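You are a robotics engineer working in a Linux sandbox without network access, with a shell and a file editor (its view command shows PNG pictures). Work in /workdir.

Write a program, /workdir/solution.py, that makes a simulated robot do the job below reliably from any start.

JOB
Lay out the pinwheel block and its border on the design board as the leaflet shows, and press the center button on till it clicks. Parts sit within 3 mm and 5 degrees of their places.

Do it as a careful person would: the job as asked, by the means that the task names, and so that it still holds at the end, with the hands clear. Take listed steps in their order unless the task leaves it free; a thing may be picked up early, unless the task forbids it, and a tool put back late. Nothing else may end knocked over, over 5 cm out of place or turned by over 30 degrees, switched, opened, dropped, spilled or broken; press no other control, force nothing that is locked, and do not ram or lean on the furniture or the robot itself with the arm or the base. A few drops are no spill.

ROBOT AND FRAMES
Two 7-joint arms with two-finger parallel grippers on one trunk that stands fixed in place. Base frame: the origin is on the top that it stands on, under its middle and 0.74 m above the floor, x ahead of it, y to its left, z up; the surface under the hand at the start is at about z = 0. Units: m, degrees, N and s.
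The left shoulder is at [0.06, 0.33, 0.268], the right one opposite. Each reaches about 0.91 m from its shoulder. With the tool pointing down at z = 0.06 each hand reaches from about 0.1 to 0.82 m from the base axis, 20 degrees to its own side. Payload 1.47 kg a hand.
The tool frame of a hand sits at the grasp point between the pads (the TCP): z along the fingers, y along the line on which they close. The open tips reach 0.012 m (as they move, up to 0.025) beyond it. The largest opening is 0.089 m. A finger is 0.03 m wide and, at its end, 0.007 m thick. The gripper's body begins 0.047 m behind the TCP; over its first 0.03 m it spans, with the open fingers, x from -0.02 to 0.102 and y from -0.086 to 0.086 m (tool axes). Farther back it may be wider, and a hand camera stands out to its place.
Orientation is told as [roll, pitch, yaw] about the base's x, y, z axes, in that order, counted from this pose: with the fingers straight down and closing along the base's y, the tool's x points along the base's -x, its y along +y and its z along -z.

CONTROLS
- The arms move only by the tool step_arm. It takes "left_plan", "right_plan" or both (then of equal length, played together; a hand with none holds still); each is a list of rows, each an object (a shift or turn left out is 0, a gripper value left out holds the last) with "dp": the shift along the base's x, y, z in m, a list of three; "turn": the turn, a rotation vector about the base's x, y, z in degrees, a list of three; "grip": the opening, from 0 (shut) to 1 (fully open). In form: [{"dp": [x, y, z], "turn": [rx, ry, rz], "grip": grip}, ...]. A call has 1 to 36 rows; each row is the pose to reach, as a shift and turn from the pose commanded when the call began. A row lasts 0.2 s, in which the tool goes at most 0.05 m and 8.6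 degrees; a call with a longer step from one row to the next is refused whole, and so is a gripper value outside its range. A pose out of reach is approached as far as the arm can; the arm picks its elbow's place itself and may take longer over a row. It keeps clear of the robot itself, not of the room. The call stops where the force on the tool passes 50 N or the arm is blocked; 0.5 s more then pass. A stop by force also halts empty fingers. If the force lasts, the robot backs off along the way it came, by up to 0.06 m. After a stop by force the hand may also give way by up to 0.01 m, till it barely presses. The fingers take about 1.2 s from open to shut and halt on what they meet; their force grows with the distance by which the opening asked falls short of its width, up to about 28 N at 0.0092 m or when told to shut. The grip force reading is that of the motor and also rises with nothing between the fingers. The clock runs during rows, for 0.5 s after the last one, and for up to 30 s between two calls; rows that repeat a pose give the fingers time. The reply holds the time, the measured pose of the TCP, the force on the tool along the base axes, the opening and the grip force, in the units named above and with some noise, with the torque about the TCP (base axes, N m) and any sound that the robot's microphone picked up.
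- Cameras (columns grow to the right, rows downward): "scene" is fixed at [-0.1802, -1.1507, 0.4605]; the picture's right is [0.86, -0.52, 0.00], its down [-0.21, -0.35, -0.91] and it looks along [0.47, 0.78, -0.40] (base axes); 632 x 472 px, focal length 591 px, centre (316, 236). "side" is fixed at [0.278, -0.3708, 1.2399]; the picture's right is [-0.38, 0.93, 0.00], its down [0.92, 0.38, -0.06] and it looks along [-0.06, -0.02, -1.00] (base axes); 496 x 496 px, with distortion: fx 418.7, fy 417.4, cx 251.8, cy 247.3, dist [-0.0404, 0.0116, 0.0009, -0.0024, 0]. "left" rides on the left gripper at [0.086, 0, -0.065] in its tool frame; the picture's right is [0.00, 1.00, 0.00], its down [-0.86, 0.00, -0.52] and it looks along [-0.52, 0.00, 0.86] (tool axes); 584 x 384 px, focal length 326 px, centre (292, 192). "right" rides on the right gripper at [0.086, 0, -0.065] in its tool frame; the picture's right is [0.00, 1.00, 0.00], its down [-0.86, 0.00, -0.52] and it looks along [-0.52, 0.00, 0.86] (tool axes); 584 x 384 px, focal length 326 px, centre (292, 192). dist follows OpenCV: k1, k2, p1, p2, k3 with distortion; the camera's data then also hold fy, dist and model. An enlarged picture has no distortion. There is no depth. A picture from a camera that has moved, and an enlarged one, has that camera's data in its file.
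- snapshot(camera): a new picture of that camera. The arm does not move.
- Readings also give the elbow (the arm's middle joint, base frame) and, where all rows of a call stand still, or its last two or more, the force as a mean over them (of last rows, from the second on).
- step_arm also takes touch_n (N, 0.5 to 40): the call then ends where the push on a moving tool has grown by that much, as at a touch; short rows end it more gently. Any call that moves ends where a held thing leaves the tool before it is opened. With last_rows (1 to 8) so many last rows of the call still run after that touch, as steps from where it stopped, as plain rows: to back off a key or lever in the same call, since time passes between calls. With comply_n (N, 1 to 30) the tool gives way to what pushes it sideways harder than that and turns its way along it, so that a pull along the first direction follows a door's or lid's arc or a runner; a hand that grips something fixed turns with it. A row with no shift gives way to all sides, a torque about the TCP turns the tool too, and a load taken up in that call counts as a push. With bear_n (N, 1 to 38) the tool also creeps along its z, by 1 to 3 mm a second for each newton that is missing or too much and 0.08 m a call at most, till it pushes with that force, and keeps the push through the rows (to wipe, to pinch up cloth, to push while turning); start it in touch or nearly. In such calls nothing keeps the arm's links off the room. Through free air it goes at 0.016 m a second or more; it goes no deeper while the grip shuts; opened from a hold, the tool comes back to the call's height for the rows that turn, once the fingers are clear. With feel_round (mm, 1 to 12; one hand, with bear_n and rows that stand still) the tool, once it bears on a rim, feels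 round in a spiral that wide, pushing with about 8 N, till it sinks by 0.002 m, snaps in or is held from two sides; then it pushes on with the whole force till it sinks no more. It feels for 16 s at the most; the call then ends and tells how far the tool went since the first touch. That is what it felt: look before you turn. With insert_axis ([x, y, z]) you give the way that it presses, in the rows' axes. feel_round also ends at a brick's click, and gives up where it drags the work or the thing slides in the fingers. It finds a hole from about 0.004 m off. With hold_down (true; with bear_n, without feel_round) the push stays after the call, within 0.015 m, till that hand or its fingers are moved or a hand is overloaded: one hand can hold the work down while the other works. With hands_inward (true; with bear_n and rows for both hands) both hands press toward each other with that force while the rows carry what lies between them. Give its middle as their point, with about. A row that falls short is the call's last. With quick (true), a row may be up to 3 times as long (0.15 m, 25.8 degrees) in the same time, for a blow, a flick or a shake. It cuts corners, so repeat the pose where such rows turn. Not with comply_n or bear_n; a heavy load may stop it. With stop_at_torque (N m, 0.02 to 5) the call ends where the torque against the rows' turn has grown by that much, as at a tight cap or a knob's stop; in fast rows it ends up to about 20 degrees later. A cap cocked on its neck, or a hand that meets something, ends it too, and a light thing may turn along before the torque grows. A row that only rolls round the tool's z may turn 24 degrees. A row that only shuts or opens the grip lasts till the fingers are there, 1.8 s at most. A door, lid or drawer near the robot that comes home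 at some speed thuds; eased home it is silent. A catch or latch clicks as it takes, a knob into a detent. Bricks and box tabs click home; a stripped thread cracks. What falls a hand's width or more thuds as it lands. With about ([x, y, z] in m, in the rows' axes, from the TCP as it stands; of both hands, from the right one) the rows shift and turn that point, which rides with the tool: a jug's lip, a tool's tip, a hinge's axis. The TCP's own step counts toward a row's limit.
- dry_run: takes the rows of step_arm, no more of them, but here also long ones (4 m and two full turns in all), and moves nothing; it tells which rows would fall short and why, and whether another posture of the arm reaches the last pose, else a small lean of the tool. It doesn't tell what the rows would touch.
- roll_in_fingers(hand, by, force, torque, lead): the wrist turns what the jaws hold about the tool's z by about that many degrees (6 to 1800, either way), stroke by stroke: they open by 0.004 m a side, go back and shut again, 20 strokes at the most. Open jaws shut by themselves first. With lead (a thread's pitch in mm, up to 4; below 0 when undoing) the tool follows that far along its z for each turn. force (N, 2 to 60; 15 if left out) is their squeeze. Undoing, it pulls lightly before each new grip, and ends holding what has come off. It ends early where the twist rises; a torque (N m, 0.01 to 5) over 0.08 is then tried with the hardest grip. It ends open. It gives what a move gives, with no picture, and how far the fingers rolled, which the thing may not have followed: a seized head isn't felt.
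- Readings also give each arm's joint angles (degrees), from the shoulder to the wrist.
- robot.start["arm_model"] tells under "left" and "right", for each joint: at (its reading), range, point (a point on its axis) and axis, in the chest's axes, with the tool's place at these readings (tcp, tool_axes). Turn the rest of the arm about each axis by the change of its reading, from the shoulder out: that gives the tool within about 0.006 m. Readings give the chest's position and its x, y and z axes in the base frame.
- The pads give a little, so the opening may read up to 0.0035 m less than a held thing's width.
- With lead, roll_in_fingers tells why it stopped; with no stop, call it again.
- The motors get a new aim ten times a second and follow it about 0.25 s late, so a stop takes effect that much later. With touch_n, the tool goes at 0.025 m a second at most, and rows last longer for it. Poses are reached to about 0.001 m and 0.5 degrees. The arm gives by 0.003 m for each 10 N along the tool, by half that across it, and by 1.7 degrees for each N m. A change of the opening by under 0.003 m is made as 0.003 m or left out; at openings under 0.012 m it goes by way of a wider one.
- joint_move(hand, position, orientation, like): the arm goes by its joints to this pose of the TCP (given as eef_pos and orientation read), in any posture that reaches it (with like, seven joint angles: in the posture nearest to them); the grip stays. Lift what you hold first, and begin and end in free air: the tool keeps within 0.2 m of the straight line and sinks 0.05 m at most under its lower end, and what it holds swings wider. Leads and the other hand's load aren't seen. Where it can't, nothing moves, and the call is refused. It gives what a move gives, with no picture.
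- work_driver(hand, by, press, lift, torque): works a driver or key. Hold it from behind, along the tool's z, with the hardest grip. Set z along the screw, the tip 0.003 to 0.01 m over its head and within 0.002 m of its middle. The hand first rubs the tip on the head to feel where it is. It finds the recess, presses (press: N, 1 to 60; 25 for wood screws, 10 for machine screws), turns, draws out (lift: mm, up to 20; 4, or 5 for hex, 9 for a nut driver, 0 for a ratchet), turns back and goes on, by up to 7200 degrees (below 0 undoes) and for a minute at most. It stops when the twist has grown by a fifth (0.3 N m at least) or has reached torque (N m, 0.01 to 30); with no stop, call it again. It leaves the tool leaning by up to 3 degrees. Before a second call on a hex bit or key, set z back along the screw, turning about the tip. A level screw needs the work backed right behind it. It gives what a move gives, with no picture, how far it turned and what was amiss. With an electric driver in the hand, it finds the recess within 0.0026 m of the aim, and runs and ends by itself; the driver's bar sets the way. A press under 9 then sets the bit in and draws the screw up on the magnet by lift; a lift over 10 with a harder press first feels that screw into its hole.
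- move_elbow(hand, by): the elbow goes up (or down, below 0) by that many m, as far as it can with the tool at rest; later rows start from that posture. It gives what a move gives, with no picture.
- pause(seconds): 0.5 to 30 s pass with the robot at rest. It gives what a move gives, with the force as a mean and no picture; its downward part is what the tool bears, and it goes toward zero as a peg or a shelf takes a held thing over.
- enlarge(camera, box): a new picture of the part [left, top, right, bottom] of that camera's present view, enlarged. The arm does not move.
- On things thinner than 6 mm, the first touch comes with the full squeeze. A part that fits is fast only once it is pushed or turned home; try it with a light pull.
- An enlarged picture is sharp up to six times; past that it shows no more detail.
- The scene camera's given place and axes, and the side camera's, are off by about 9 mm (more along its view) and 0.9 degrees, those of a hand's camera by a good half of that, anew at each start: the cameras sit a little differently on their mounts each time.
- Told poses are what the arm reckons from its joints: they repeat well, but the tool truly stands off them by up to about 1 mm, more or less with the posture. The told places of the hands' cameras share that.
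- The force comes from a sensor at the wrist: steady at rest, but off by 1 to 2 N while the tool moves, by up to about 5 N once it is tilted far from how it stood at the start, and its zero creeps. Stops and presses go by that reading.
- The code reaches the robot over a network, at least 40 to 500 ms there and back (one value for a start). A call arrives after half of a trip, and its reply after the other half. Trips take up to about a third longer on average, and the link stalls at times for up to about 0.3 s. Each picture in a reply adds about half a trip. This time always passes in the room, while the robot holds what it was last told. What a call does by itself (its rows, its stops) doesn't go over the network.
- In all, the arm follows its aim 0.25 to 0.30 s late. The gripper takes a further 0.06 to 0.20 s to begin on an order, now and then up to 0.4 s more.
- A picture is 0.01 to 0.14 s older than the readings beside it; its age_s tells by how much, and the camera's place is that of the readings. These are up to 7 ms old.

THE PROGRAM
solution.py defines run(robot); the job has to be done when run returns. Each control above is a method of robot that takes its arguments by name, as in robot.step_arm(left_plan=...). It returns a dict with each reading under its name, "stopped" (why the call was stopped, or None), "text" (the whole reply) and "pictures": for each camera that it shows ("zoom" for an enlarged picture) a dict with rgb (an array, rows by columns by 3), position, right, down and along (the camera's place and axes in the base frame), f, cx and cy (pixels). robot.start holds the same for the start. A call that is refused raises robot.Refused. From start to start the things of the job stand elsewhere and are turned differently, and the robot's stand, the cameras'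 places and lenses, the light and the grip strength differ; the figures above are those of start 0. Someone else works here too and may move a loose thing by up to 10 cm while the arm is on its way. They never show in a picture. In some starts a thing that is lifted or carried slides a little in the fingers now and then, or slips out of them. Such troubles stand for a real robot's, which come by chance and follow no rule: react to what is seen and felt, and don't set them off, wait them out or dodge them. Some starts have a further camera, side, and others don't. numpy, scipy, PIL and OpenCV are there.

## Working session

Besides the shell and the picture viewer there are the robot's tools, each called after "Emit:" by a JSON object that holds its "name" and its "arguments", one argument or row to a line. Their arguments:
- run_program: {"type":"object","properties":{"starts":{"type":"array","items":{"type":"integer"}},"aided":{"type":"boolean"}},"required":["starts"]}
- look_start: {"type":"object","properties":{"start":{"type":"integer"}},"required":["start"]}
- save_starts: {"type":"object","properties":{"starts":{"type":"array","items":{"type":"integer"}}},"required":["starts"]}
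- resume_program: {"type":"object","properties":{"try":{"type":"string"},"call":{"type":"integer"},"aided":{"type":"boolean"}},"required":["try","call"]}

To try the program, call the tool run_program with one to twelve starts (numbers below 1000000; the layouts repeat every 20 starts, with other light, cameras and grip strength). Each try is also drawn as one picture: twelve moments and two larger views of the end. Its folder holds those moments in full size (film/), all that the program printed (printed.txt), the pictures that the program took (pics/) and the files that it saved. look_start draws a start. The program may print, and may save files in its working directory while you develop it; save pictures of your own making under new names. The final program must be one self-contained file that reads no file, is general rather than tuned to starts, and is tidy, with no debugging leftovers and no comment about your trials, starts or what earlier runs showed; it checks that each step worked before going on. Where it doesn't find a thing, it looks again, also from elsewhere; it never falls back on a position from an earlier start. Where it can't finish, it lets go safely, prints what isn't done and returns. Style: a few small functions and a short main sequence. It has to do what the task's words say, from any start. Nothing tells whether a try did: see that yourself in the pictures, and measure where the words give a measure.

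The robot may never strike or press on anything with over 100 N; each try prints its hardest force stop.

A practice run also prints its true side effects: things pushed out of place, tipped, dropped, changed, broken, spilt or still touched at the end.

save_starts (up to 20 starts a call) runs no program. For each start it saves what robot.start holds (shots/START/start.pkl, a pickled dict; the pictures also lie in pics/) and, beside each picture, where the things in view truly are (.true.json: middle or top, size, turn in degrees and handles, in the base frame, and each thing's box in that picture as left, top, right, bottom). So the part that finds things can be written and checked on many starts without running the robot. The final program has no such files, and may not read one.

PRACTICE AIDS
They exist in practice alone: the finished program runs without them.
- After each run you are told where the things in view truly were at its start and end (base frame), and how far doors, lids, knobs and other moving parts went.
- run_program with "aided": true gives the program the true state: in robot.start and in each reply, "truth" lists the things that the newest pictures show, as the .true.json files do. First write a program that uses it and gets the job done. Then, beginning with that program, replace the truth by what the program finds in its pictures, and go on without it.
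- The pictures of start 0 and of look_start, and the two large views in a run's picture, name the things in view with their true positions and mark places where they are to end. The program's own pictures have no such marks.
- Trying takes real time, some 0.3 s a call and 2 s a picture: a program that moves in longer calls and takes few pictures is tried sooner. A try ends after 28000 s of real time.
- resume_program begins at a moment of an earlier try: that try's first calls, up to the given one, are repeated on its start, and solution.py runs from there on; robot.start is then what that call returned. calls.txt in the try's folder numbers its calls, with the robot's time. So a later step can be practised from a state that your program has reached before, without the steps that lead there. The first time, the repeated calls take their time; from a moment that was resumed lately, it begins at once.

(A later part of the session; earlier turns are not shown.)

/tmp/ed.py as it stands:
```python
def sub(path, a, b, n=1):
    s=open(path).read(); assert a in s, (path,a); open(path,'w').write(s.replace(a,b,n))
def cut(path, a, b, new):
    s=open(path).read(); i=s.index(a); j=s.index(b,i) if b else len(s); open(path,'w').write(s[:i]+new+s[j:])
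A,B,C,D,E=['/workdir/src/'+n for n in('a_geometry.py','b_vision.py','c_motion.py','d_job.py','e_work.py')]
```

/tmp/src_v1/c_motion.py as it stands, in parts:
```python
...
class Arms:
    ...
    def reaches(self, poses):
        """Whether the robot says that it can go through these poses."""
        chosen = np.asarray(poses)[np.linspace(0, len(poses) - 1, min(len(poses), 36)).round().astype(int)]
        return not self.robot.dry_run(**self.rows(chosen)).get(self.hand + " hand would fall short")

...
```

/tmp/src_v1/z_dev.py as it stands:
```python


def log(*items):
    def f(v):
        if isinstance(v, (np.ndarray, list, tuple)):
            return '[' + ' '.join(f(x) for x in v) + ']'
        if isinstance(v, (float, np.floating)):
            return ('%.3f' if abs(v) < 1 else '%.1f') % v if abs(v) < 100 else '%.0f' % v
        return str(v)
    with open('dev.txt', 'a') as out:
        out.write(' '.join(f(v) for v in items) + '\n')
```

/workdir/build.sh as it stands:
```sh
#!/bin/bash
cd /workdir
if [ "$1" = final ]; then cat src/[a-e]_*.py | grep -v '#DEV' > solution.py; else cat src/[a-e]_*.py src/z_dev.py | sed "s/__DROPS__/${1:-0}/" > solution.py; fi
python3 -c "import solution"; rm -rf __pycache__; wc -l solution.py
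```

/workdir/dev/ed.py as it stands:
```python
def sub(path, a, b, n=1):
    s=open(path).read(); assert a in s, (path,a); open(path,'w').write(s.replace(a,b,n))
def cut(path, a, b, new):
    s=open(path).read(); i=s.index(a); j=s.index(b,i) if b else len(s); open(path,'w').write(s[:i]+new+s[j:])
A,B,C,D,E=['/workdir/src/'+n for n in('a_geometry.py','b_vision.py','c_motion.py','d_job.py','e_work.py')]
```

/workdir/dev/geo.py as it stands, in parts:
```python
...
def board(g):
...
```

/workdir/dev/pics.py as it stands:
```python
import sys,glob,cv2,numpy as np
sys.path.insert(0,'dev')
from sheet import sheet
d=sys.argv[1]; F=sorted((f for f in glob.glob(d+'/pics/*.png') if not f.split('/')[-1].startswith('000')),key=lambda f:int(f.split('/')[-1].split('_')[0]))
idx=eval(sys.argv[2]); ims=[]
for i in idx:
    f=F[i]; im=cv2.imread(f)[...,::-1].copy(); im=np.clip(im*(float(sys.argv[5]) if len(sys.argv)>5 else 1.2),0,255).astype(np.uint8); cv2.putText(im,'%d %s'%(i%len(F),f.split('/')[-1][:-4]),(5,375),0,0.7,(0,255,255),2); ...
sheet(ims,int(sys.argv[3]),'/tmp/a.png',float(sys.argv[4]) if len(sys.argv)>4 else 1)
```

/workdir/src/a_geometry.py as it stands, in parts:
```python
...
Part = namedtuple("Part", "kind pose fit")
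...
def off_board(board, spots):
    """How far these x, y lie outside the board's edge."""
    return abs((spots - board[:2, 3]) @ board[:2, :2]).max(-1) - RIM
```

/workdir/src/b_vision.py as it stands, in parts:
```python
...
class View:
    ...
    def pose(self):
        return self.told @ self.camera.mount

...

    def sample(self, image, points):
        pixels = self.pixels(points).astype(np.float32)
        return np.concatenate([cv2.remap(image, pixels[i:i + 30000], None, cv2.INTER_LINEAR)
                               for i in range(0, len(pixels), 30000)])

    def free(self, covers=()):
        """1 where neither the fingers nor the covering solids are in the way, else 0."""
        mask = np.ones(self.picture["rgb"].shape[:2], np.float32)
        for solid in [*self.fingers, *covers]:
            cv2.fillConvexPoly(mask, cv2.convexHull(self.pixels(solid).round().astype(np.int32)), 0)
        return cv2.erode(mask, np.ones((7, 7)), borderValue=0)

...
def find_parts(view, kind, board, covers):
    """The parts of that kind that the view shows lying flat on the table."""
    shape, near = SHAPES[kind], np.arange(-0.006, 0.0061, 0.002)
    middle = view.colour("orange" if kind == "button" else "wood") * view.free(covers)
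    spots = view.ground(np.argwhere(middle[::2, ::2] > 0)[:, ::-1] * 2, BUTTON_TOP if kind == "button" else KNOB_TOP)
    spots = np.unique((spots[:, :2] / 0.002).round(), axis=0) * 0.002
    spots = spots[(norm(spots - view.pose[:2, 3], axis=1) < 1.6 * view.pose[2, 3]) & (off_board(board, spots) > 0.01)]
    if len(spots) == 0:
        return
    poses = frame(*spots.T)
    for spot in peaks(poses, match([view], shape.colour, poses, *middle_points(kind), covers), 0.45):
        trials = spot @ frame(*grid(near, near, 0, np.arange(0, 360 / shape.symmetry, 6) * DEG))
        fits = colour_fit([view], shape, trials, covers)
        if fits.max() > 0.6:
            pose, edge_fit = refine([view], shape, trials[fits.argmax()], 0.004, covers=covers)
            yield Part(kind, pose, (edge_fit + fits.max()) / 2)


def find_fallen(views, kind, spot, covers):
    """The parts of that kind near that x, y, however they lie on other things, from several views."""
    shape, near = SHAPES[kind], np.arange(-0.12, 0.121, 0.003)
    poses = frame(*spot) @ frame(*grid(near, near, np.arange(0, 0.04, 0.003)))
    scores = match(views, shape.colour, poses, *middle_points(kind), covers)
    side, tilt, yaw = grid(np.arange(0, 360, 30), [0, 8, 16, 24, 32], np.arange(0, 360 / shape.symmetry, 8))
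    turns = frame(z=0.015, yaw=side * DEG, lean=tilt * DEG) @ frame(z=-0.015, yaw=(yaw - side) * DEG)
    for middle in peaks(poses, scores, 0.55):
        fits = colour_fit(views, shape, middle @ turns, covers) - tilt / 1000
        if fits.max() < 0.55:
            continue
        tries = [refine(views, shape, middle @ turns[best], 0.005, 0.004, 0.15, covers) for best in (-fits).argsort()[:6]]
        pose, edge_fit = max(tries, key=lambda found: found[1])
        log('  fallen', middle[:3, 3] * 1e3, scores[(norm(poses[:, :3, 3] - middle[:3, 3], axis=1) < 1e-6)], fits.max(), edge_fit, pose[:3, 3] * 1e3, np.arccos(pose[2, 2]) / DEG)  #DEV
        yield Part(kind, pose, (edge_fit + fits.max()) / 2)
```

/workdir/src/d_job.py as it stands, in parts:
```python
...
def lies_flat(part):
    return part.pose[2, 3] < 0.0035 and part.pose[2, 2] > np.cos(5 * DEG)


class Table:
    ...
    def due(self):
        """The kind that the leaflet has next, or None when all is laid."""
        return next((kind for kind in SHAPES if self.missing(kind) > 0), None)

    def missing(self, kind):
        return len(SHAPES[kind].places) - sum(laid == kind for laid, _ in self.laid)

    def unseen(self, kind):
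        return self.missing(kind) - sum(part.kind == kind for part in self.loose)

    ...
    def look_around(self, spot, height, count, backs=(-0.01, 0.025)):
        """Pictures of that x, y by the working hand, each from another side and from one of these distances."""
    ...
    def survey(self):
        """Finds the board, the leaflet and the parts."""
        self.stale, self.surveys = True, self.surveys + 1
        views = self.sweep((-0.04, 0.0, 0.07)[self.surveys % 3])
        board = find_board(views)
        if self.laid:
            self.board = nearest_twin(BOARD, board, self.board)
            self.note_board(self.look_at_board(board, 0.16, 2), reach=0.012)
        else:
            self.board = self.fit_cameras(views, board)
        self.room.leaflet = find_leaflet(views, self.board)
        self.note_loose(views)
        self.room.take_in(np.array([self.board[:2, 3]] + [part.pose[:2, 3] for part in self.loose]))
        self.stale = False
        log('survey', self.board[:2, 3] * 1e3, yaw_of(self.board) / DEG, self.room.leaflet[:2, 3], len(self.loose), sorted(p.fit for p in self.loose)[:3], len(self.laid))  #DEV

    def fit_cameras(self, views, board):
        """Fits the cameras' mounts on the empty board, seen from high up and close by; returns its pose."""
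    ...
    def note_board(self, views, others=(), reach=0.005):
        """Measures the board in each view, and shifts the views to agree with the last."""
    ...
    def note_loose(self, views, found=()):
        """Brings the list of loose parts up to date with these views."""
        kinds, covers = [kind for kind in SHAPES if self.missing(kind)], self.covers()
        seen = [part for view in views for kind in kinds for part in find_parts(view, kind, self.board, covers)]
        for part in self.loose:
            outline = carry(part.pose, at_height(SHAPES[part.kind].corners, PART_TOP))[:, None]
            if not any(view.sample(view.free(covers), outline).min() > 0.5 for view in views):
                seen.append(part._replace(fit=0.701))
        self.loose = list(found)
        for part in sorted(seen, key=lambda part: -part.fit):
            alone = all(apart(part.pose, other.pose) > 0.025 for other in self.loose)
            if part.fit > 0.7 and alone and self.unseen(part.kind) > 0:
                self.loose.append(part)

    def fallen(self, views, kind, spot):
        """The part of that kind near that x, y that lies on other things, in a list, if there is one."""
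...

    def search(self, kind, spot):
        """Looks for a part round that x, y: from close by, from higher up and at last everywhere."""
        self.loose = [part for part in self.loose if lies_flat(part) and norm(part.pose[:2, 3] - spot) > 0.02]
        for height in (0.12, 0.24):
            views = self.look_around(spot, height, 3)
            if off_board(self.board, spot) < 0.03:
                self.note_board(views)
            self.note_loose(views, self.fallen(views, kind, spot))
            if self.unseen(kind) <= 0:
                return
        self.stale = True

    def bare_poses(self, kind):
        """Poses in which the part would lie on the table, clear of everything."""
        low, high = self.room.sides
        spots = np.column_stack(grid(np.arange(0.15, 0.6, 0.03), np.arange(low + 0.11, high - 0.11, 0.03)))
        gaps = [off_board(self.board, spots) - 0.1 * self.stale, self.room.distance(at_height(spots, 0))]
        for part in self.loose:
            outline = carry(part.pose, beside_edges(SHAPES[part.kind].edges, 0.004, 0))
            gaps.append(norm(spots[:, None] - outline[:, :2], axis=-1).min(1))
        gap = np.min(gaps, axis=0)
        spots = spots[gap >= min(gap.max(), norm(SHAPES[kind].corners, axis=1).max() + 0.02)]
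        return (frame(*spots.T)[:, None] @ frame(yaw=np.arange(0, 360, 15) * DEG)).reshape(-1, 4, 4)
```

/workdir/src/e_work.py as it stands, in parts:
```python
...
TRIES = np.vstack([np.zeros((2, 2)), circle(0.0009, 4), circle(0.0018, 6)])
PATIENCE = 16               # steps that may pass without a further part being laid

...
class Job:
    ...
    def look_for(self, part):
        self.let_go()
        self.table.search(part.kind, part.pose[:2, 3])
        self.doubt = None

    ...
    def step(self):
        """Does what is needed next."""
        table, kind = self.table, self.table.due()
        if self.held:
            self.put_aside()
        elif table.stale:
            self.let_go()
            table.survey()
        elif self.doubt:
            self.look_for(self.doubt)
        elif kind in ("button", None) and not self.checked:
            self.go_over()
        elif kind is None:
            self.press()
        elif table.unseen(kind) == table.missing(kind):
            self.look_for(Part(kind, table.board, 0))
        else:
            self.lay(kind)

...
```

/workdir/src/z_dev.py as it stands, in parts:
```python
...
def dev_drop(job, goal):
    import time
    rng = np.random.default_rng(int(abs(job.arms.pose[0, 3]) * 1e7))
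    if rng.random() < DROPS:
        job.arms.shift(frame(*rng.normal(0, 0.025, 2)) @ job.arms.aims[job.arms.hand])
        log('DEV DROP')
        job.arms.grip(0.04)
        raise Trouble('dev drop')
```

```bash
cd /workdir; grep -v '  J \|swing\| held\| look\|  board' runs/021_start4/dev.txt | sed -n '14,75p' | cut -c1-150
```

```text
 26  sink [-0.02 -0.91 -0.49] 0.70
 27  sits red triangle 0 1.0 0.83
 27 red triangle 2 left 6.4 [0.16 0.20 -0.00] [0.17 -50.0 185 -15.0] [0.44 -53.8 80.9 -15.0] 197
 30  sight [0.69 0.34] -0.36 0.88 [1.6 -16.1 -27.2 150 [70.0 74.0 23.0]]
 30  sink [0.50 -0.37 -0.19] 0.20
 31  sits red triangle 2 0.75 0.94
 31 black triangle 0 left 0.75 [0.29 -0.19 -0.00] [0.57 -66.2 70.5 0.00] [0.44 -38.9 126 -0.00] 223
 33 DEV DROP
 33 TROUBLE dev drop
 36   fallen [414 -0.99 33.0] [1.00] 0.94 0.87 [416 -1.5 30.1] 4.0
 39   fallen [414 -0.99 33.0] [1.00] 0.87 0.82 [415 -1.9 30.4] 7.0
 51 survey [376 0.77] -2.9 [0.54 0.09] 12 [0.73 0.79 0.92] 4
 51 black triangle 3 right 0.28 [0.44 -0.20 -0.00] [0.41 19.4 225 0.00] [0.47 39.6 212 0.00] 352
 53 DEV DROP
 53 TROUBLE dev drop
 56   fallen [385 -92.7 21.0] [0.95] 0.88 0.94 [383 -92.1 19.2] 5.7
 56   fallen [409 6.3 30.0] [0.81] 0.79 0.87 [415 7.4 28.9] 16.4
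 59   fallen [409 6.3 33.0] [0.96] 0.61 0.80 [415 6.3 28.7] 19.5
 59   fallen [385 -92.7 21.0] [0.96] 0.84 0.92 [383 -92.7 17.3] 1.5
 71 survey [376 2.7] -2.9 [0.54 0.09] 11 [0.74 0.84 0.93] 4
 71 black triangle 1 right 1.1 [0.29 -0.25 -0.00] [0.24 20.0 128 -0.00] [0.45 53.5 93.6 0.00] 482
 74  sight [-0.28 -0.21] 0.01 0.89 [-0.99 -15.4 -24.4 300 [74.0 70.0 23.0]]
 74  sink [0.37 0.36 3.3] 0.40
 74  sink [0.37 0.46 3.0] 0.30
 75  sight [0.71 -0.19] 0.13 0.87 [-0.52 -15.5 -23.8 300 [74.0 70.0 23.0]]
 75  sink [0.06 -0.09 4.5] 0.10
 75  sink [0.16 0.11 4.1] 0.90
 76  sight [-0.10 0.54] 0.10 0.84 [-1.2 -15.4 -24.0 300 [74.0 70.0 23.0]]
 76  sink [0.14 -0.02 4.6] 0.40
 76  sink [0.04 -0.02 4.4] 0.50
 77  sight [-0.20 -0.34] 0.05 0.85 [-0.57 -15.4 -24.5 300 [74.0 70.0 23.0]]
 77  sink [-0.08 -0.27 0.10] 0.30
 78  sits black triangle 1 1.9 0.70
 78 black triangle 2 right 0.43 [0.39 -0.27 -0.00] [0.34 9.7 153 -0.00] [0.40 44.3 193 0.00] 544
 80 DEV DROP
 80 TROUBLE dev drop
 83   fallen [357 -39.8 21.0] [0.94] 0.76 0.54 [359 -36.6 20.9] 13.6
 83   fallen [384 -93.8 21.0] [0.88] 0.78 0.79 [382 -92.4 18.4] 3.8
 83   fallen [408 5.2 21.0] [0.85] 0.60 0.70 [415 6.9 29.1] 17.4
 86   fallen [357 -39.8 21.0] [0.99] 0.78 0.58 [358 -36.5 19.0] 13.7
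 86   fallen [408 5.2 33.0] [0.97] 0.72 0.67 [414 6.4 28.9] 17.6
 86   fallen [384 -93.8 21.0] [0.96] 0.84 0.81 [383 -92.4 17.6] 2.2
 98 survey [376 2.6] -2.8 [0.54 0.09] 9 [0.78 0.87 0.93] 5
101   fallen [358 -36.4 21.0] [1.0] 0.81 0.63 [358 -33.2 21.4] 10.7
101   fallen [397 -99.4 0.00] [1.0] 0.80 0.56 [399 -101 -6.2] 8.2
101   fallen [409 8.6 33.0] [0.96] 0.72 0.69 [414 9.3 29.1] 16.8
104   fallen [385 -90.4 21.0] [1.00] 0.86 0.81 [383 -90.6 17.9] 3.0
104   fallen [355 -39.4 15.0] [1.00] 0.82 0.48 [358 -34.9 22.0] 9.1
104   fallen [409 8.6 33.0] [1.00] 0.80 0.67 [415 8.5 29.0] 16.8
116 survey [377 0.56] -2.9 [0.54 0.09] 9 [0.75 0.84 0.91] 5
119   fallen [410 6.6 33.0] [0.95] 0.77 0.64 [415 6.9 29.1] 17.7
119   fallen [359 -38.4 21.0] [0.90] 0.72 0.59 [358 -37.2 21.0] 10.0
119   fallen [386 -92.4 15.0] [0.88] 0.76 0.94 [383 -92.4 18.1] 4.0
122   fallen [410 6.6 33.0] [0.99] 0.78 0.65 [414 6.1 29.3] 17.2
122   fallen [356 -41.4 18.0] [0.99] 0.83 0.55 [359 -36.6 20.4] 15.0
122   fallen [386 -95.4 18.0] [0.95] 0.87 0.92 [383 -92.7 18.2] 5.0
134 survey [376 2.4] -2.8 [0.54 0.09] 9 [0.72 0.85 0.94] 5
137   fallen [409 8.4 33.0] [1.00] 0.78 0.67 [414 8.5 29.3] 16.8
137   fallen [358 -36.6 21.0] [0.99] 0.82 0.74 [359 -34.1 20.9] 14.1
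137   fallen [385 -93.6 18.0] [0.91] 0.85 0.87 [382 -90.9 18.1] 3.3
140   fallen [355 -39.6 18.0] [1.00] 0.84 0.57 [356 -34.2 18.3] 12.0
140   fallen [409 8.4 33.0] [0.99] 0.80 0.68 [415 9.0 28.9] 17.5
```

```bash
cd /workdir && for s in 10 15; do echo == $s; grep -v '  J \|swing\| held\| look\|  board\|sight\|sink' runs/021_start$s/dev.txt | grep -A4 -B1 'TROUBLE' | grep -v 'DEV DROP' | cut -c1-130 | head -70; done
```

```text
== 10
 21 TROUBLE dev drop
 24   fallen [387 -28.9 18.0] [1.00] 0.96 0.98 [388 -25.9 17.8] 14.5
 24 red triangle 3 left 8.3 [0.39 -0.03 0.02] [0.49 -47.8 60.4 0.68] 175
 24  aside [0.15 -0.02] 0.40
 24 red triangle 3 left 0.29 [0.15 -0.02 0.00] [0.36 -75.7 121 -0.00] [0.50 -47.6 67.4 0.00] 195
--
 30 TROUBLE dev drop
 33   fallen [401 33.2 18.0] [1.00] 0.92 0.96 [400 33.1 19.2] 14.8
 33 red triangle 0 left 8.1 [0.40 0.03 0.02] [0.46 -40.7 284 0.35] 250
 33  aside [0.39 0.25] 0.30
 33 red triangle 0 left 0.20 [0.39 0.25 0.00] [0.34 -14.2 254 -0.00] [0.46 -39.3 284 -0.00] 270
--
 86 TROUBLE dev drop
 89   fallen [367 95.4 21.0] [1.0] 0.88 1.0 [370 92.0 18.2] 11.7
 89 orange strip 0 left 8.2 [0.37 0.09 0.02] [0.39 -37.2 87.4 0.25] 644
 89  aside [0.30 0.25] 0.29
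 89 orange strip 1 left 0.15 [0.30 0.25 0.00] [0.25 -19.2 94.2 -0.00] [0.37 -36.2 86.0 -0.00] 664
--
 93 orange strip 2 left 0.55 [0.31 0.44 0.00] [0.27 23.9 47.4 -0.00] [0.39 -57.9 228 0.00] 685
 96 TROUBLE the orange strip slid in the fingers
 96  aside [0.30 0.25] 6.0
 96 orange strip 2 left 0.24 [0.30 0.25 0.00] [0.25 -19.2 214 -0.00] [0.39 -57.9 213 0.00] 712
100  sits orange strip 2 1.00 0.80
100 orange strip 0 right 2.3 [0.27 -0.33 -0.00] [0.21 -1.1 307 8.0] [0.53 40.4 189 8.0] 733
102 TROUBLE dev drop
105   fallen [470 21.0 12.0] [0.97] 0.94 0.98 [469 21.3 12.0] 2.0
105 orange strip 0 right 8.4 [0.47 0.02 0.01] [0.54 40.5 69.2 -1.9] 780
105  aside [0.30 -0.26] 0.81
105 orange strip 0 right 0.47 [0.30 -0.26 0.00] [0.25 15.5 135 -0.00] [0.54 40.3 84.3 -0.00] 799
--
111 TROUBLE dev drop
114   fallen [321 -118 21.0] [0.99] 0.99 0.99 [322 -118 18.9] 0.32
114 black square 2 right 8.0 [0.32 -0.12 0.02] [0.34 39.0 310 -0.12] 856
114  aside [0.33 -0.20] -0.22
114 black square 2 right 0.13 [0.33 -0.20 0.00] [0.30 25.1 305 -0.00] [0.32 46.8 288 -0.00] 873
--
129 TROUBLE dev drop
132   fallen [278 105 21.0] [0.92] 0.85 0.92 [284 104 18.8] 24.6
132 black square 1 left 8.2 [0.28 0.10 0.02] [0.31 -45.9 259 0.14] 998
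132  aside [0.27 0.22] -0.25
132 black square 1 left 0.15 [0.27 0.22 0.00] [0.24 -28.4 238 -0.00] [0.30 -49.0 264 0.00] 1019
134 TROUBLE dev drop
137   fallen [305 123 21.0] [1.0] 0.97 0.99 [306 124 18.8] 0.39
137 black square 1 left 8.0 [0.31 0.12 0.02] [0.32 -39.9 44.1 -0.20] 1050
137  aside [0.30 0.22] -0.32
137 black square 1 left 0.13 [0.30 0.22 0.00] [0.27 -25.3 55.3 -0.00] [0.30 -48.8 68.4 -0.00] 1067
139 TROUBLE dev drop
142   fallen [283 103 24.0] [1.0] 0.81 0.90 [285 104 19.0] 1.9
142 black square 1 left 8.1 [0.29 0.10 0.02] [0.32 -45.0 290 -1.3] 1099
142  aside [0.30 0.22] 0.64
142 black square 1 left 0.13 [0.30 0.22 0.00] [0.27 -25.3 295 -0.00] [0.30 -48.9 309 0.00] 1116
144 TROUBLE dev drop
147   fallen [282 105 15.0] [0.94] 0.79 0.90 [285 105 18.8] 24.8
147 black square 1 left 8.1 [0.29 0.10 0.02] [0.31 -45.7 78.1 -0.71] 1147
147  aside [0.30 0.22] -0.11
147 END Not done: 1 x black square not laid, 1 x button not laid, the button has not clicked 1174
== 15
 29 red triangle 2 left 2.1 [0.24 0.24 -0.00] [0.20 -27.3 170 -8.0] [0.41 -60.4 105 -8.0] 195
 30 TROUBLE the fingers missed the red triangle
 33   fallen [141 224 0.00] [0.86] 0.93 0.93 [141 224 0.53] 1.0
 33 red triangle 2 left 12.7 [0.14 0.22 -0.00] [0.14 -52.8 174 -21.0] [0.41 -61.1 106 -21.0] 222
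 35 TROUBLE dev drop
 38   fallen [285 -51.3 18.0] [1.00] 0.90 0.93 [287 -52.2 16.3] 7.9
 38   fallen [342 -48.3 21.0] [0.60] 0.59 0.85 [342 -50.6 9.2] 0.60
 38 red triangle 2 left 8.1 [0.29 -0.05 0.02] [0.44 -59.7 314 0.76] 257
 38  aside [0.30 0.22] 0.73
--
 53 TROUBLE dev drop
 56   fallen [364 68.5 21.0] [0.96] 0.74 0.98 [368 65.2 17.3] 9.3
 56   fallen [376 -30.5 24.0] [0.71] 0.58 0.62 [370 -32.6 19.4] 28.4
 56 black triangle 2 right 8.2 [0.37 0.07 0.02] [0.50 52.4 278 -1.0] 390
 56  aside [0.36 -0.23] 0.06
 56 black triangle 2 right 0.65 [0.36 -0.23 0.00] [0.32 18.0 312 -0.00] [0.36 50.0 99.7 -0.00] 409
 59 TROUBLE the black triangle slid in the fingers
 59  aside [0.36 -0.23] -0.20
 59 black triangle 2 right 0.18 [0.36 -0.23 0.00] [0.32 18.0 87.0 -0.00] [0.36 50.0 84.7 -0.00] 435
 64  sits black triangle 2 0.37 0.71
 64 black triangle 0 right 4.5 [0.22 -0.25 -0.00] [0.18 23.8 322 15.0] [0.47 52.9 202 15.0] 463
--
 72 orange strip 2 left 0.68 [0.24 0.50 0.00] [0.24 42.9 293 0.00] [0.37 -64.9 320 0.00] 521
 81 TROUBLE the part slipped out of the fingers
 84   fallen [221 1.4 18.0] [0.99] 0.92 0.97 [225 0.85 14.9] 14.1
 84 orange strip 0 left 8.1 [0.23 0.00 0.01] [0.37 -63.8 64.0 0.95] 601
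 84  aside [0.30 0.25] 0.06
 84 orange strip 0 left 0.28 [0.30 0.25 0.00] [0.25 -19.0 49.0 -0.00] [0.49 -42.6 42.3 0.00] 621
--
 96 black square 2 right 0.36 [0.44 -0.33 -0.00] [0.38 -0.52 208 0.00] [0.27 55.8 169 -0.00] 696
 98 TROUBLE the part slipped out of the fingers
101   fallen [295 -171 3.0] [1.00] 0.97 0.94 [295 -172 -1.1] 0.60
104   fallen [295 -171 3.0] [1.0] 0.97 0.88 [294 -170 -0.37] 1.3
116 survey [317 -0.60] -0.27 [0.52 0.13] 5 [0.86 0.93 0.94] 12
116 black square 2 left 0.47 [0.29 -0.17 0.00] [0.55 -65.1 278 0.00] [0.46 -70.3 295 -0.00] 812
--
126 TROUBLE dev drop
129   fallen [418 101 18.0] [0.99] 0.88 0.71 [414 101 14.0] 13.0
129 black square 0 left 8.1 [0.41 0.10 0.01] [0.42 -32.9 44.6 -2.1] 894
129  aside [0.42 0.21] 0.38
129 black square 0 left 0.13 [0.42 0.21 0.00] [0.38 -18.0 48.0 -0.00] [0.43 -32.6 47.2 0.00] 912
--
135 TROUBLE dev drop
138   fallen [386 -92.9 21.0] [1.0] 0.93 0.92 [387 -94.1 18.9] 0.89
138 black square 3 right 8.1 [0.39 -0.09 0.02] [0.40 35.7 54.1 -0.79] 972
138  aside [0.39 -0.21] 0.17
138 black square 3 right 0.12 [0.39 -0.21 0.00] [0.35 20.5 69.5 -0.00] [0.42 32.3 42.4 -0.00] 988
140 TROUBLE dev drop
143   fallen [416 -106 21.0] [0.98] 0.91 0.90 [413 -102 18.9] 18.9
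143 black square 3 right 8.1 [0.41 -0.10 0.02] [0.42 32.3 283 -2.1] 1018
143  aside [0.42 -0.21] 2.5
143 black square 3 right 0.14 [0.42 -0.21 0.00] [0.38 18.9 281 -0.00] [0.42 32.1 282 0.00] 1036
145 TROUBLE dev drop
148   fallen [441 -96.7 21.0] [1.0] 0.97 0.96 [441 -95.3 16.7] 4.5
148 black square 3 right 8.1 [0.44 -0.10 0.02] [0.45 31.6 43.5 3.6] 1067
148  aside [0.45 -0.21] -1.1
148 black square 3 right 0.12 [0.45 -0.21 0.00] [0.41 17.5 72.5 -0.00] [0.42 32.3 42.6 -0.00] 1085
150 TROUBLE dev drop
153   fallen [387 -97.3 21.0] [0.98] 0.94 0.84 [387 -97.9 18.9] 1.4
153 black square 3 right 8.1 [0.39 -0.10 0.02] [0.40 35.3 280 0.98] 1115
153  aside [0.39 -0.21] -0.04
153 END Not done: 1 x black square not laid, 1 x button not laid, the button has not clicked 1136
```

```bash
cd /workdir && python3 - <<'EOF'
exec(open('/workdir/dev/ed.py').read())
sub(B,'''    def sample(self, image, points):''','''    def reaches(self, points):
        """Whether these points on the table are near enough to make out a part there."""
        return norm(points[..., :2] - self.pose[:2, 3], axis=-1) < 1.6 * self.pose[2, 3]

    def sample(self, image, points):''')
sub(B,'spots = spots[(norm(spots - view.pose[:2, 3], axis=1) < 1.6 * view.pose[2, 3]) & (off_board(board, spots) > 0.01)]','spots = spots[view.reaches(spots) & (off_board(board, spots) > 0.01)]')
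sub(B,'np.arange(-0.12, 0.121, 0.003)','np.arange(-0.15, 0.151, 0.003)')
sub(D,'''            if not any(view.sample(view.free(covers), outline).min() > 0.5 for view in views):''','''            if not any(view.reaches(outline).all() and view.sample(view.free(covers), outline).all() for view in views):''')
cut(D,'    def search(self','    def bare_poses','''    def look_over(self, kind, spot, height):
        """Looks for a part round that x, y from that height; True if it is found."""
        views = self.look_around(spot, height, 3)
        if off_board(self.board, spot) < 0.03:
            self.note_board(views)
        found = self.fallen(views, kind, spot)
        self.note_loose(views, found)
        return bool(found) or self.unseen(kind) <= 0

    def search(self, kind, spot):
        """Looks for a part round that x, y from close by and from higher up; else the whole table is next."""
        self.loose = [part for part in self.loose if lies_flat(part) and norm(part.pose[:2, 3] - spot) > 0.02]
        self.stale = not any(self.look_over(kind, spot, height) for height in (0.12, 0.24))

''')
sub(D,'''        self.stale = False
''','''        self.stale = False
        if self.surveys > 1 and self.due() and self.unseen(self.due()) > 0:
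            self.look_over(self.due(), self.board[:2, 3], 0.22)
''')
sub(E,'''        elif table.unseen(kind) == table.missing(kind):
            self.look_for(Part(kind, table.board, 0))
''','''        elif table.unseen(kind) == table.missing(kind):
            table.survey()
''')
sub(E,'PATIENCE = 16 ','PATIENCE = 30 ')
s=open('src/z_dev.py').read().replace("int(abs(job.arms.pose[0, 3]) * 1e7)","int(job.arms.reply['time_s'] * 1e3)"); open('src/z_dev.py','w').write(s)
EOF
./build.sh 0.3; python3 dev/pics.py runs/021_start4 "[34,35,36,81,82,83]" 3 0.75
```

```text
1262 solution.py
```

View /tmp/a.png

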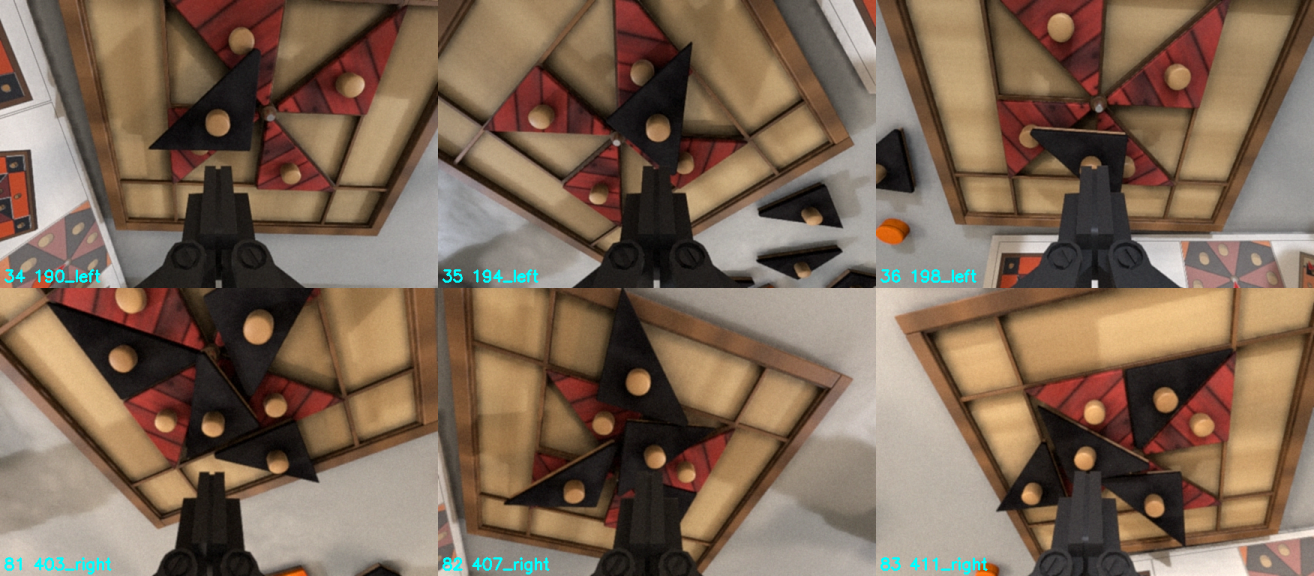

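Emit:
{"name": "run_program", "arguments": {
  "starts": [4,8,16],
  "aided": true
}}

```text
start 4: the program ran to its end; ended at 1390 s after 961 calls; force stops 0; side effects: none; picture: runs/022_start4/film.png
truly, at the start (base frame, m): design board middle [0.376, 0.002, 0.014], turned -93.0 degrees; red triangle patch middle [0.174, 0.217, 0.012], turned -75.0 degrees; red triangle patch middle [0.308, 0.227, 0.012], turned 82.0 degrees; red triangle patch middle [0.432, 0.217, 0.012], turned -97.0 degrees; red triangle patch middle [0.442, 0.219, 0.012], turned 79.0 degrees; black triangle patch middle [0.278, -0.2, 0.012], turned -85.0 degrees; black triangle patch middle [0.297, -0.234, 0.012], turned 88.0 degrees; black triangle patch middle [0.43, -0.206, 0.012], turned -101.0 degrees; black triangle patch middle [0.398, -0.26, 0.012], turned 103.0 degrees; orange border strip middle [0.331, 0.354, 0.012], turned -88.0 degrees; orange border strip middle [0.245, 0.502, 0.012], turned 5.0 degrees; orange border strip middle [0.263, -0.318, 0.012], turned -92.0 degrees; orange border strip middle [0.256, -0.39, 0.012], turned -90.0 degrees; black corner square middle [0.468, 0.413, 0.012], turned -14.0 degrees; black corner square middle [0.374, 0.501, 0.012], turned -81.0 degrees; black corner square middle [0.418, -0.374, 0.012], turned 27.0 degrees
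truly, at the end (base frame, m): design board middle [0.375, 0.002, 0.014], turned -93.0 degrees; red triangle patch middle [0.334, -0.034, 0.021], turned 177.0 degrees; red triangle patch middle [0.34, 0.045, 0.021], turned 87.0 degrees; red triangle patch middle [0.412, -0.041, 0.021], turned -93.0 degrees; red triangle patch middle [0.417, 0.038, 0.021], turned -3.0 degrees; black triangle patch middle [0.415, 0.041, 0.021], turned -3.0 degrees; black triangle patch middle [0.336, 0.042, 0.021], turned 87.0 degrees; black triangle patch middle [0.414, -0.038, 0.021], turned -93.0 degrees; black triangle patch middle [0.336, -0.036, 0.021], turned 177.0 degrees; orange border strip middle [0.38, 0.103, 0.021], turned -93.0 degrees; orange border strip middle [0.274, 0.007, 0.021], turned -3.0 degrees; orange border strip middle [0.37, -0.099, 0.021], turned -92.0 degrees; orange border strip middle [0.477, -0.002, 0.021], turned 177.0 degrees; black corner square middle [0.481, 0.099, 0.021], turned -3.0 degrees; black corner square middle [0.279, 0.108, 0.021], turned -93.0 degrees; black corner square middle [0.269, -0.094, 0.021], turned -2.0 degrees
Trouble: the red triangle slid in the fingers
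Trouble: dev drop
Trouble: dev drop
Trouble: dev drop
Trouble: dev drop
Trouble: dev drop
Trouble: dev drop
Trouble: the part slipped out of the fingers
Trouble: dev drop
Trouble: dev drop
Trouble: dev drop
Trouble: dev drop
Done: all parts sit in their places and the button clicked.

start 8: the program ran to its end; ended at 1431 s after 1059 calls; force stops 0; side effects: none; picture: runs/022_start8/film.png
truly, at the start (base frame, m): design board middle [0.256, 0.062, 0.014], turned -88.0 degrees; red triangle patch middle [0.193, 0.286, 0.012], turned -105.0 degrees; red triangle patch middle [0.26, 0.31, 0.012], turned 94.0 degrees; red triangle patch middle [0.356, 0.296, 0.012], turned -90.0 degrees; red triangle patch middle [0.378, 0.343, 0.012], turned 113.0 degrees; black triangle patch middle [0.274, -0.165, 0.012], turned -98.0 degrees; black triangle patch middle [0.153, -0.211, 0.012], turned -142.0 degrees; black triangle patch middle [0.532, -0.209, 0.012], turned -78.0 degrees; black triangle patch middle [0.392, -0.155, 0.012], turned 86.0 degrees; orange border strip middle [0.188, 0.409, 0.012], turned -104.0 degrees; orange border strip middle [0.219, 0.55, 0.012], turned -121.0 degrees; orange border strip middle [0.349, -0.258, 0.012], turned -90.0 degrees; orange border strip middle [0.238, -0.353, 0.012], turned -76.0 degrees; black corner square middle [0.512, 0.471, 0.012], turned -74.0 degrees; black corner square middle [0.407, 0.559, 0.012], turned 111.0 degrees; black corner square middle [0.547, -0.32, 0.012], turned -70.0 degrees
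truly, at the end (base frame, m): design board middle [0.257, 0.062, 0.014], turned -88.0 degrees; red triangle patch middle [0.217, 0.021, 0.021], turned -178.0 degrees; red triangle patch middle [0.296, 0.101, 0.021], turned 2.0 degrees; red triangle patch middle [0.297, 0.022, 0.021], turned -87.0 degrees; red triangle patch middle [0.217, 0.1, 0.021], turned 92.0 degrees; black triangle patch middle [0.299, 0.025, 0.021], turned -88.0 degrees; black triangle patch middle [0.221, 0.021, 0.021], turned -178.0 degrees; black triangle patch middle [0.293, 0.104, 0.021], turned 3.0 degrees; black triangle patch middle [0.215, 0.097, 0.021], turned 92.0 degrees; orange border strip middle [0.155, 0.058, 0.021], turned -178.0 degrees; orange border strip middle [0.253, 0.163, 0.021], turned -87.0 degrees; orange border strip middle [0.261, -0.04, 0.021], turned -88.0 degrees; orange border strip middle [0.358, 0.066, 0.021], turned 3.0 degrees; black corner square middle [0.354, 0.167, 0.021], turned -87.0 degrees; black corner square middle [0.151, 0.159, 0.021], turned 2.0 degrees; black corner square middle [0.16, -0.043, 0.021], turned 2.0 degrees
Trouble: dev drop
Trouble: dev drop
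Trouble: dev drop
Trouble: dev drop
Trouble: dev drop
Trouble: dev drop
Trouble: dev drop
Trouble: dev drop
Trouble: dev drop
Trouble: dev drop
Trouble: dev drop
Trouble: the fingers met something over the button
Trouble: the fingers met something over the button
Trouble: the fingers met something over the button
Trouble: the fingers met something over the button
Trouble: the fingers met something over the button
Done: all parts sit in their places and the button clicked.

start 16: the program ran to its end; ended at 1774 s after 1090 calls; force stops 0; side effects: none; picture: runs/022_start16/film.png
truly, at the start (base frame, m): design board middle [0.34, -0.091, 0.014], turned -86.0 degrees; red triangle patch middle [0.174, 0.13, 0.012], turned 170.0 degrees; red triangle patch middle [0.285, 0.143, 0.012], turned 121.0 degrees; red triangle patch middle [0.582, 0.359, 0.012], turned -53.0 degrees; red triangle patch middle [0.409, 0.17, 0.012], turned 103.0 degrees; black triangle patch middle [0.318, -0.304, 0.012], turned -89.0 degrees; black triangle patch middle [0.207, -0.31, 0.012], turned 160.0 degrees; black triangle patch middle [0.491, -0.335, 0.012], turned -78.0 degrees; black triangle patch middle [0.415, -0.331, 0.012], turned 90.0 degrees; orange border strip middle [0.29, 0.278, 0.012], turned -84.0 degrees; orange border strip middle [0.203, 0.426, 0.012], turned -86.0 degrees; orange border strip middle [0.177, -0.428, 0.012], turned -100.0 degrees; orange border strip middle [0.364, -0.504, 0.012], turned -88.0 degrees; black corner square middle [0.464, 0.419, 0.012], turned 38.0 degrees; black corner square middle [0.435, 0.277, 0.012], turned 10.0 degrees; black corner square middle [0.361, -0.412, 0.012], turned -89.0 degrees
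truly, at the end (base frame, m): design board middle [0.339, -0.09, 0.014], turned -85.0 degrees; red triangle patch middle [0.297, -0.052, 0.021], turned 95.0 degrees; red triangle patch middle [0.38, -0.127, 0.021], turned -85.0 degrees; red triangle patch middle [0.302, -0.132, 0.021], turned -175.0 degrees; red triangle patch middle [0.377, -0.05, 0.021], turned 5.0 degrees; black triangle patch middle [0.383, -0.125, 0.021], turned -86.0 degrees; black triangle patch middle [0.305, -0.133, 0.021], turned -176.0 degrees; black triangle patch middle [0.374, -0.047, 0.021], turned 4.0 degrees; black triangle patch middle [0.296, -0.056, 0.021], turned 94.0 degrees; orange border strip middle [0.238, -0.099, 0.021], turned -175.0 degrees; orange border strip middle [0.331, 0.01, 0.021], turned -85.0 degrees; orange border strip middle [0.44, -0.082, 0.021], turned 5.0 degrees; orange border strip middle [0.348, -0.192, 0.021], turned -85.0 degrees; black corner square middle [0.23, 0.003, 0.021], turned 5.0 degrees; black corner square middle [0.432, 0.019, 0.021], turned 5.0 degrees; black corner square middle [0.448, -0.183, 0.021], turned -85.0 degrees
Trouble: dev drop
Trouble: the red triangle slid in the fingers
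Trouble: the part slipped out of the fingers
Trouble: dev drop
Trouble: dev drop
Trouble: the part slipped out of the fingers
Trouble: the black triangle slid in the fingers
Trouble: the orange strip does not go into its place
Trouble: dev drop
Trouble: dev drop
Trouble: dev drop
Trouble: dev drop
Trouble: dev drop
Trouble: the black square slid in the fingers
Trouble: dev drop
Trouble: the fingers missed the button
Done: all parts sit in their places and the button clicked.
```

```bash
cd /workdir; echo == 8; awk '/ button 0/{f=1} f' runs/022_start8/dev.txt | grep -v '  J \|swing\|  board\|sits [br]l\|sits [or][re]' | cut -c1-150 | head -50;  echo == 16; grep -v '  J \|swing'  runs/022_start16/dev.txt | grep -B52 -A3 'does not go' | cut -c1-150; awk '/ button 0/{f=1} f' runs/022_start16/dev.txt | grep -v '  J \|swing\|  board\|sits [br]l\|sits [or][re]' | cut -c1-150 | head -20
```

```text
== 8
151 button 0 right 3.2 [0.58 -0.12 -0.00] [0.56 21.9 53.1 -8.0] [0.44 62.9 74.6 -8.0] 1179
152  look [0.19 0.32] 1.0
153  held [-0.59 -0.40] -0.00 1.0 [-1.3 0.59 -29.6] 28.0 None
153 DEV DROP
153 TROUBLE dev drop
156   fallen [232 76.4 15.0] [0.95] 0.86 0.93 [228 78.4 18.2] 2.2
156   fallen [217 -25.6 39.0] [0.68] 0.70 0.24 [223 -22.1 44.3] 12.1
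156   fallen [196 178 3.0] [0.66] 0.62 0.42 [195 179 5.1] 33.2
156   fallen [337 121 15.0] [0.65] 0.68 0.27 [347 125 17.3] 34.5
156   fallen [352 4.4 6.0] [0.61] 0.76 0.46 [348 5.2 10.5] 29.5
156   fallen [166 118 9.0] [0.60] 0.65 0.23 [161 124 10.7] 28.3
156   fallen [343 55.4 30.0] [0.60] 0.62 0.35 [342 60.1 31.3] 14.2
156   fallen [187 157 27.0] [0.60] 0.57 0.27 [187 153 29.9] 7.3
156   fallen [313 157 6.0] [0.55] 0.71 0.20 [315 157 12.6] 12.2
156 button 0 right 8.1 [0.23 0.08 0.02] [0.44 67.7 300 -1.8] 1220
156 TROUBLE the fingers met something over the button
159   fallen [231 75.4 15.0] [0.95] 0.88 0.95 [227 78.4 18.2] 0.90
159   fallen [216 96.4 39.0] [0.74] 0.72 0.92 [227 78.5 18.3] 2.3
159   fallen [249 -26.6 36.0] [0.69] 0.70 0.28 [249 -30.2 33.0] 12.7
159   fallen [189 174 6.0] [0.68] 0.76 0.32 [188 176 3.7] 12.8
159   fallen [165 135 39.0] [0.63] 0.69 0.23 [172 139 38.8] 50.8
159   fallen [300 -23.6 39.0] [0.62] 0.72 0.19 [300 -23.5 40.1] 6.5
159   fallen [198 -29.6 6.0] [0.56] 0.74 0.39 [200 -24.6 9.8] 37.3
159 button 0 right 8.1 [0.23 0.08 0.02] [0.44 67.7 51.5 -0.58] 1243
159 TROUBLE the fingers met something over the button
162   fallen [227 78.4 18.0] [0.96] 0.88 0.88 [227 78.7 18.3] 2.6
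162   fallen [188 174 6.0] [0.68] 0.79 0.27 [186 178 2.2] 9.3
162   fallen [350 3.4 0.00] [0.66] 0.77 0.39 [351 2.2 1.5] 13.7
162   fallen [320 -23.6 0.00] [0.58] 0.65 0.35 [325 -21.2 2.7] 24.7
162   fallen [167 114 12.0] [0.57] 0.56 0.21 [164 113 13.7] 5.3
162   fallen [203 -29.6 9.0] [0.57] 0.63 0.34 [201 -25.7 10.0] 32.6
162   fallen [146 -2.6 6.0] [0.56] 0.72 0.21 [148 -0.27 8.2] 8.5
162   fallen [338 123 12.0] [0.56] 0.65 0.25 [339 122 13.0] 5.3
162   fallen [347 27.4 33.0] [0.56] 0.69 0.34 [348 29.5 39.0] 30.0
162 button 0 right 8.4 [0.23 0.08 0.02] [0.44 67.6 127 -2.0] 1269
162 TROUBLE the fingers met something over the button
165   fallen [230 78.7 18.0] [0.93] 0.81 0.89 [227 79.1 18.3] 3.8
165   fallen [167 124 6.0] [0.63] 0.76 0.29 [163 122 8.2] 7.7
165   fallen [353 3.7 6.0] [0.61] 0.73 0.32 [359 -0.62 2.3] 9.4
165   fallen [203 -29.3 12.0] [0.59] 0.66 0.27 [204 -29.4 11.1] 12.8
165   fallen [320 133 39.0] [0.57] 0.61 0.28 [319 135 39.0] 1.8
165   fallen [188 178 3.0] [0.57] 0.71 0.56 [191 175 9.9] 33.4
165   fallen [311 157 12.0] [0.56] 0.66 0.27 [316 162 15.6] 27.1
165   fallen [269 -32.3 39.0] [0.56] 0.66 0.27 [265 -31.0 42.2] 7.7
165 button 0 right 8.4 [0.23 0.08 0.02] [0.44 67.7 223 3.2] 1300
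165 TROUBLE the fingers met something over the button
168   fallen [227 79.1 18.0] [0.96] 0.88 0.92 [227 78.4 18.5] 2.4
168   fallen [206 67.1 39.0] [0.72] 0.74 0.60 [199 64.5 44.5] 21.2
168   fallen [320 160 18.0] [0.71] 0.74 0.31 [315 161 18.8] 13.1
168   fallen [347 97.1 39.0] [0.63] 0.62 0.20 [349 98.3 39.3] 10.9
== 16
 91  sight [0.53 0.24] 0.16 0.64 [-2.6 -0.22 -30.9 74.6 [50.0 151 23.0]]
 91   board [0.02 -0.08] 0.02 0.75
 91  sink [0.21 -0.17 5.3] -0.60
 91  sink [0.21 -0.27 3.6] 0.20
 91  sink [0.41 -0.37 3.5] 0.10
 92  sight [-0.10 -0.39] -0.02 0.61 [-2.5 -0.39 -30.8 75.0 [50.0 151 23.0]]
 92   board [-0.15 0.10] 0.05 0.76
 92  sink [-0.53 -0.21 3.6] -0.30
 92  sink [-0.53 -0.11 3.6] 0.40
 93  sight [-0.36 -0.11] -0.11 0.64 [-2.2 -0.64 -30.8 75.5 [50.0 151 23.0]]
 93   board [0.10 -0.05] -0.02 0.76
 93  sink [0.73 0.17 3.8] 0.00
 93  sink [0.73 0.17 3.8] -0.10
 94  sight [0.34 0.24] -0.04 0.61 [-2.6 -0.14 -30.6 74.6 [50.0 151 23.0]]
 94   board [-0.14 -0.07] 0.08 0.74
 94  sink [-0.14 -0.33 7.6] 0.70
 94  sink [0.16 -0.13 7.1] -0.30
 94  sink [0.26 -0.13 7.1] -0.30
 95  sight [0.11 0.05] 0.03 0.62 [-2.3 0.20 -30.5 74.6 [50.0 151 23.0]]
 95   board [-0.28 0.14] -0.00 0.77
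 95  sink [-1.0 -0.36 7.9] -0.40
 95  sink [-0.33 -0.06 6.4] 0.00
 95  sink [-0.43 0.24 3.5] 0.20
 95  sink [-0.63 0.14 3.6] -0.10
 96  sight [-0.01 -0.24] -0.09 0.61 [-2.6 0.07 -30.8 74.3 [50.0 151 23.0]]
 96   board [-0.26 0.11] 0.02 0.75
 96  sink [-0.33 -0.68 3.3] -0.20
 96  sink [-0.23 -0.68 3.3] 0.30
 97  sight [-0.34 0.11] -0.11 0.62 [-2.6 0.11 -30.2 74.4 [50.0 151 23.0]]
 97   board [0.30 -0.08] 0.06 0.69
 97  sink [0.90 -0.28 7.0] 1.5
 97  sink [0.50 0.02 6.3] -0.30
 97  sink [0.30 -0.28 3.0] 0.20
 97  sink [0.30 -0.38 3.1] -0.10
 98  sight [0.19 -0.32] -0.17 0.61 [-2.6 -0.13 -30.6 75.1 [50.0 151 23.0]]
 98   board [-0.29 0.67] 0.03 0.72
 98  sink [0.62 0.07 5.4] 0.60
 98  sink [0.52 0.07 5.4] 0.20
 99  sight [-0.25 0.13] -0.22 0.69 [-2.6 -0.27 -29.8 75.0 [50.0 151 23.0]]
 99   board [-0.03 0.03] -0.00 0.73
 99  sink [-0.35 0.48 6.2] -0.50
 99  sink [-0.05 0.68 5.2] 1.5
 99  sink [0.05 0.58 5.2] 0.40
100  sight [-0.09 0.26] 0.30 0.69 [-2.6 -0.25 -30.7 74.7 [50.0 151 23.0]]
100   board [0.04 -0.11] -0.04 0.67
100  sink [0.04 -0.70 8.7] -0.50
100  sink [0.14 -0.60 7.5] 0.20
100  sink [0.14 -0.50 7.3] -0.10
101  sight [0.64 0.35] 0.45 0.62 [-2.4 -0.08 -30.6 75.2 [50.0 151 23.0]]
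101   board [-0.01 0.22] 0.02 0.72
101  sink [0.00 0.27 5.7] -0.50
101  sink [-0.20 0.47 5.4] 0.10
101 TROUBLE the orange strip does not go into its place
101  aside [0.30 0.28] 3.3
113   board [-1.3 3.1] 0.81 0.82
113   board [-1.5 3.0] 0.81 0.79
169 button 0 right 0.52 [0.57 -0.35 -0.00] [0.51 -2.0 122 0.00] [0.37 40.7 129 -0.00] 1623
170  look [0.21 0.92] 1.0
171  held [1.4 1.3] 0.00 1.0 [0.77 -1.9 -29.0] 27.2 None
171 DEV DROP
171 TROUBLE dev drop
174   fallen [337 -32.2 24.0] [0.75] 0.81 0.59 [336 -32.2 23.5] 1.8
174   fallen [319 -152 36.0] [0.63] 0.62 0.41 [312 -146 40.0] 15.1
174   fallen [418 -41.2 39.0] [0.62] 0.63 0.34 [415 -43.2 39.3] 8.2
174   fallen [430 -113 39.0] [0.62] 0.68 0.29 [422 -110 42.1] 11.4
174   fallen [268 21.8 3.0] [0.62] 0.77 0.33 [268 19.0 5.8] 19.4
174   fallen [247 -38.2 12.0] [0.60] 0.68 0.28 [245 -37.3 10.0] 7.3
174   fallen [391 6.8 12.0] [0.57] 0.66 0.23 [396 9.5 10.6] 27.2
174   fallen [421 -17.2 6.0] [0.57] 0.71 0.32 [419 -22.1 10.6] 3.9
174   fallen [397 33.8 3.0] [0.56] 0.70 0.25 [394 28.6 6.3] 8.2
174   fallen [292 -179 12.0] [0.56] 0.61 0.58 [282 -183 10.3] 28.8
174 button 0 right 8.1 [0.34 -0.03 0.02] [0.41 47.1 57.4 -1.6] 1666
174 TROUBLE the fingers missed the button
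177   fallen [384 -158 39.0] [0.70] 0.73 0.41 [381 -159 41.3] 15.8
177   fallen [336 -32.2 18.0] [0.69] 0.81 1.0 [334 -29.4 18.0] 1.5
177   fallen [432 -20.2 21.0] [0.69] 0.67 0.33 [428 -17.0 21.9] 4.7
```

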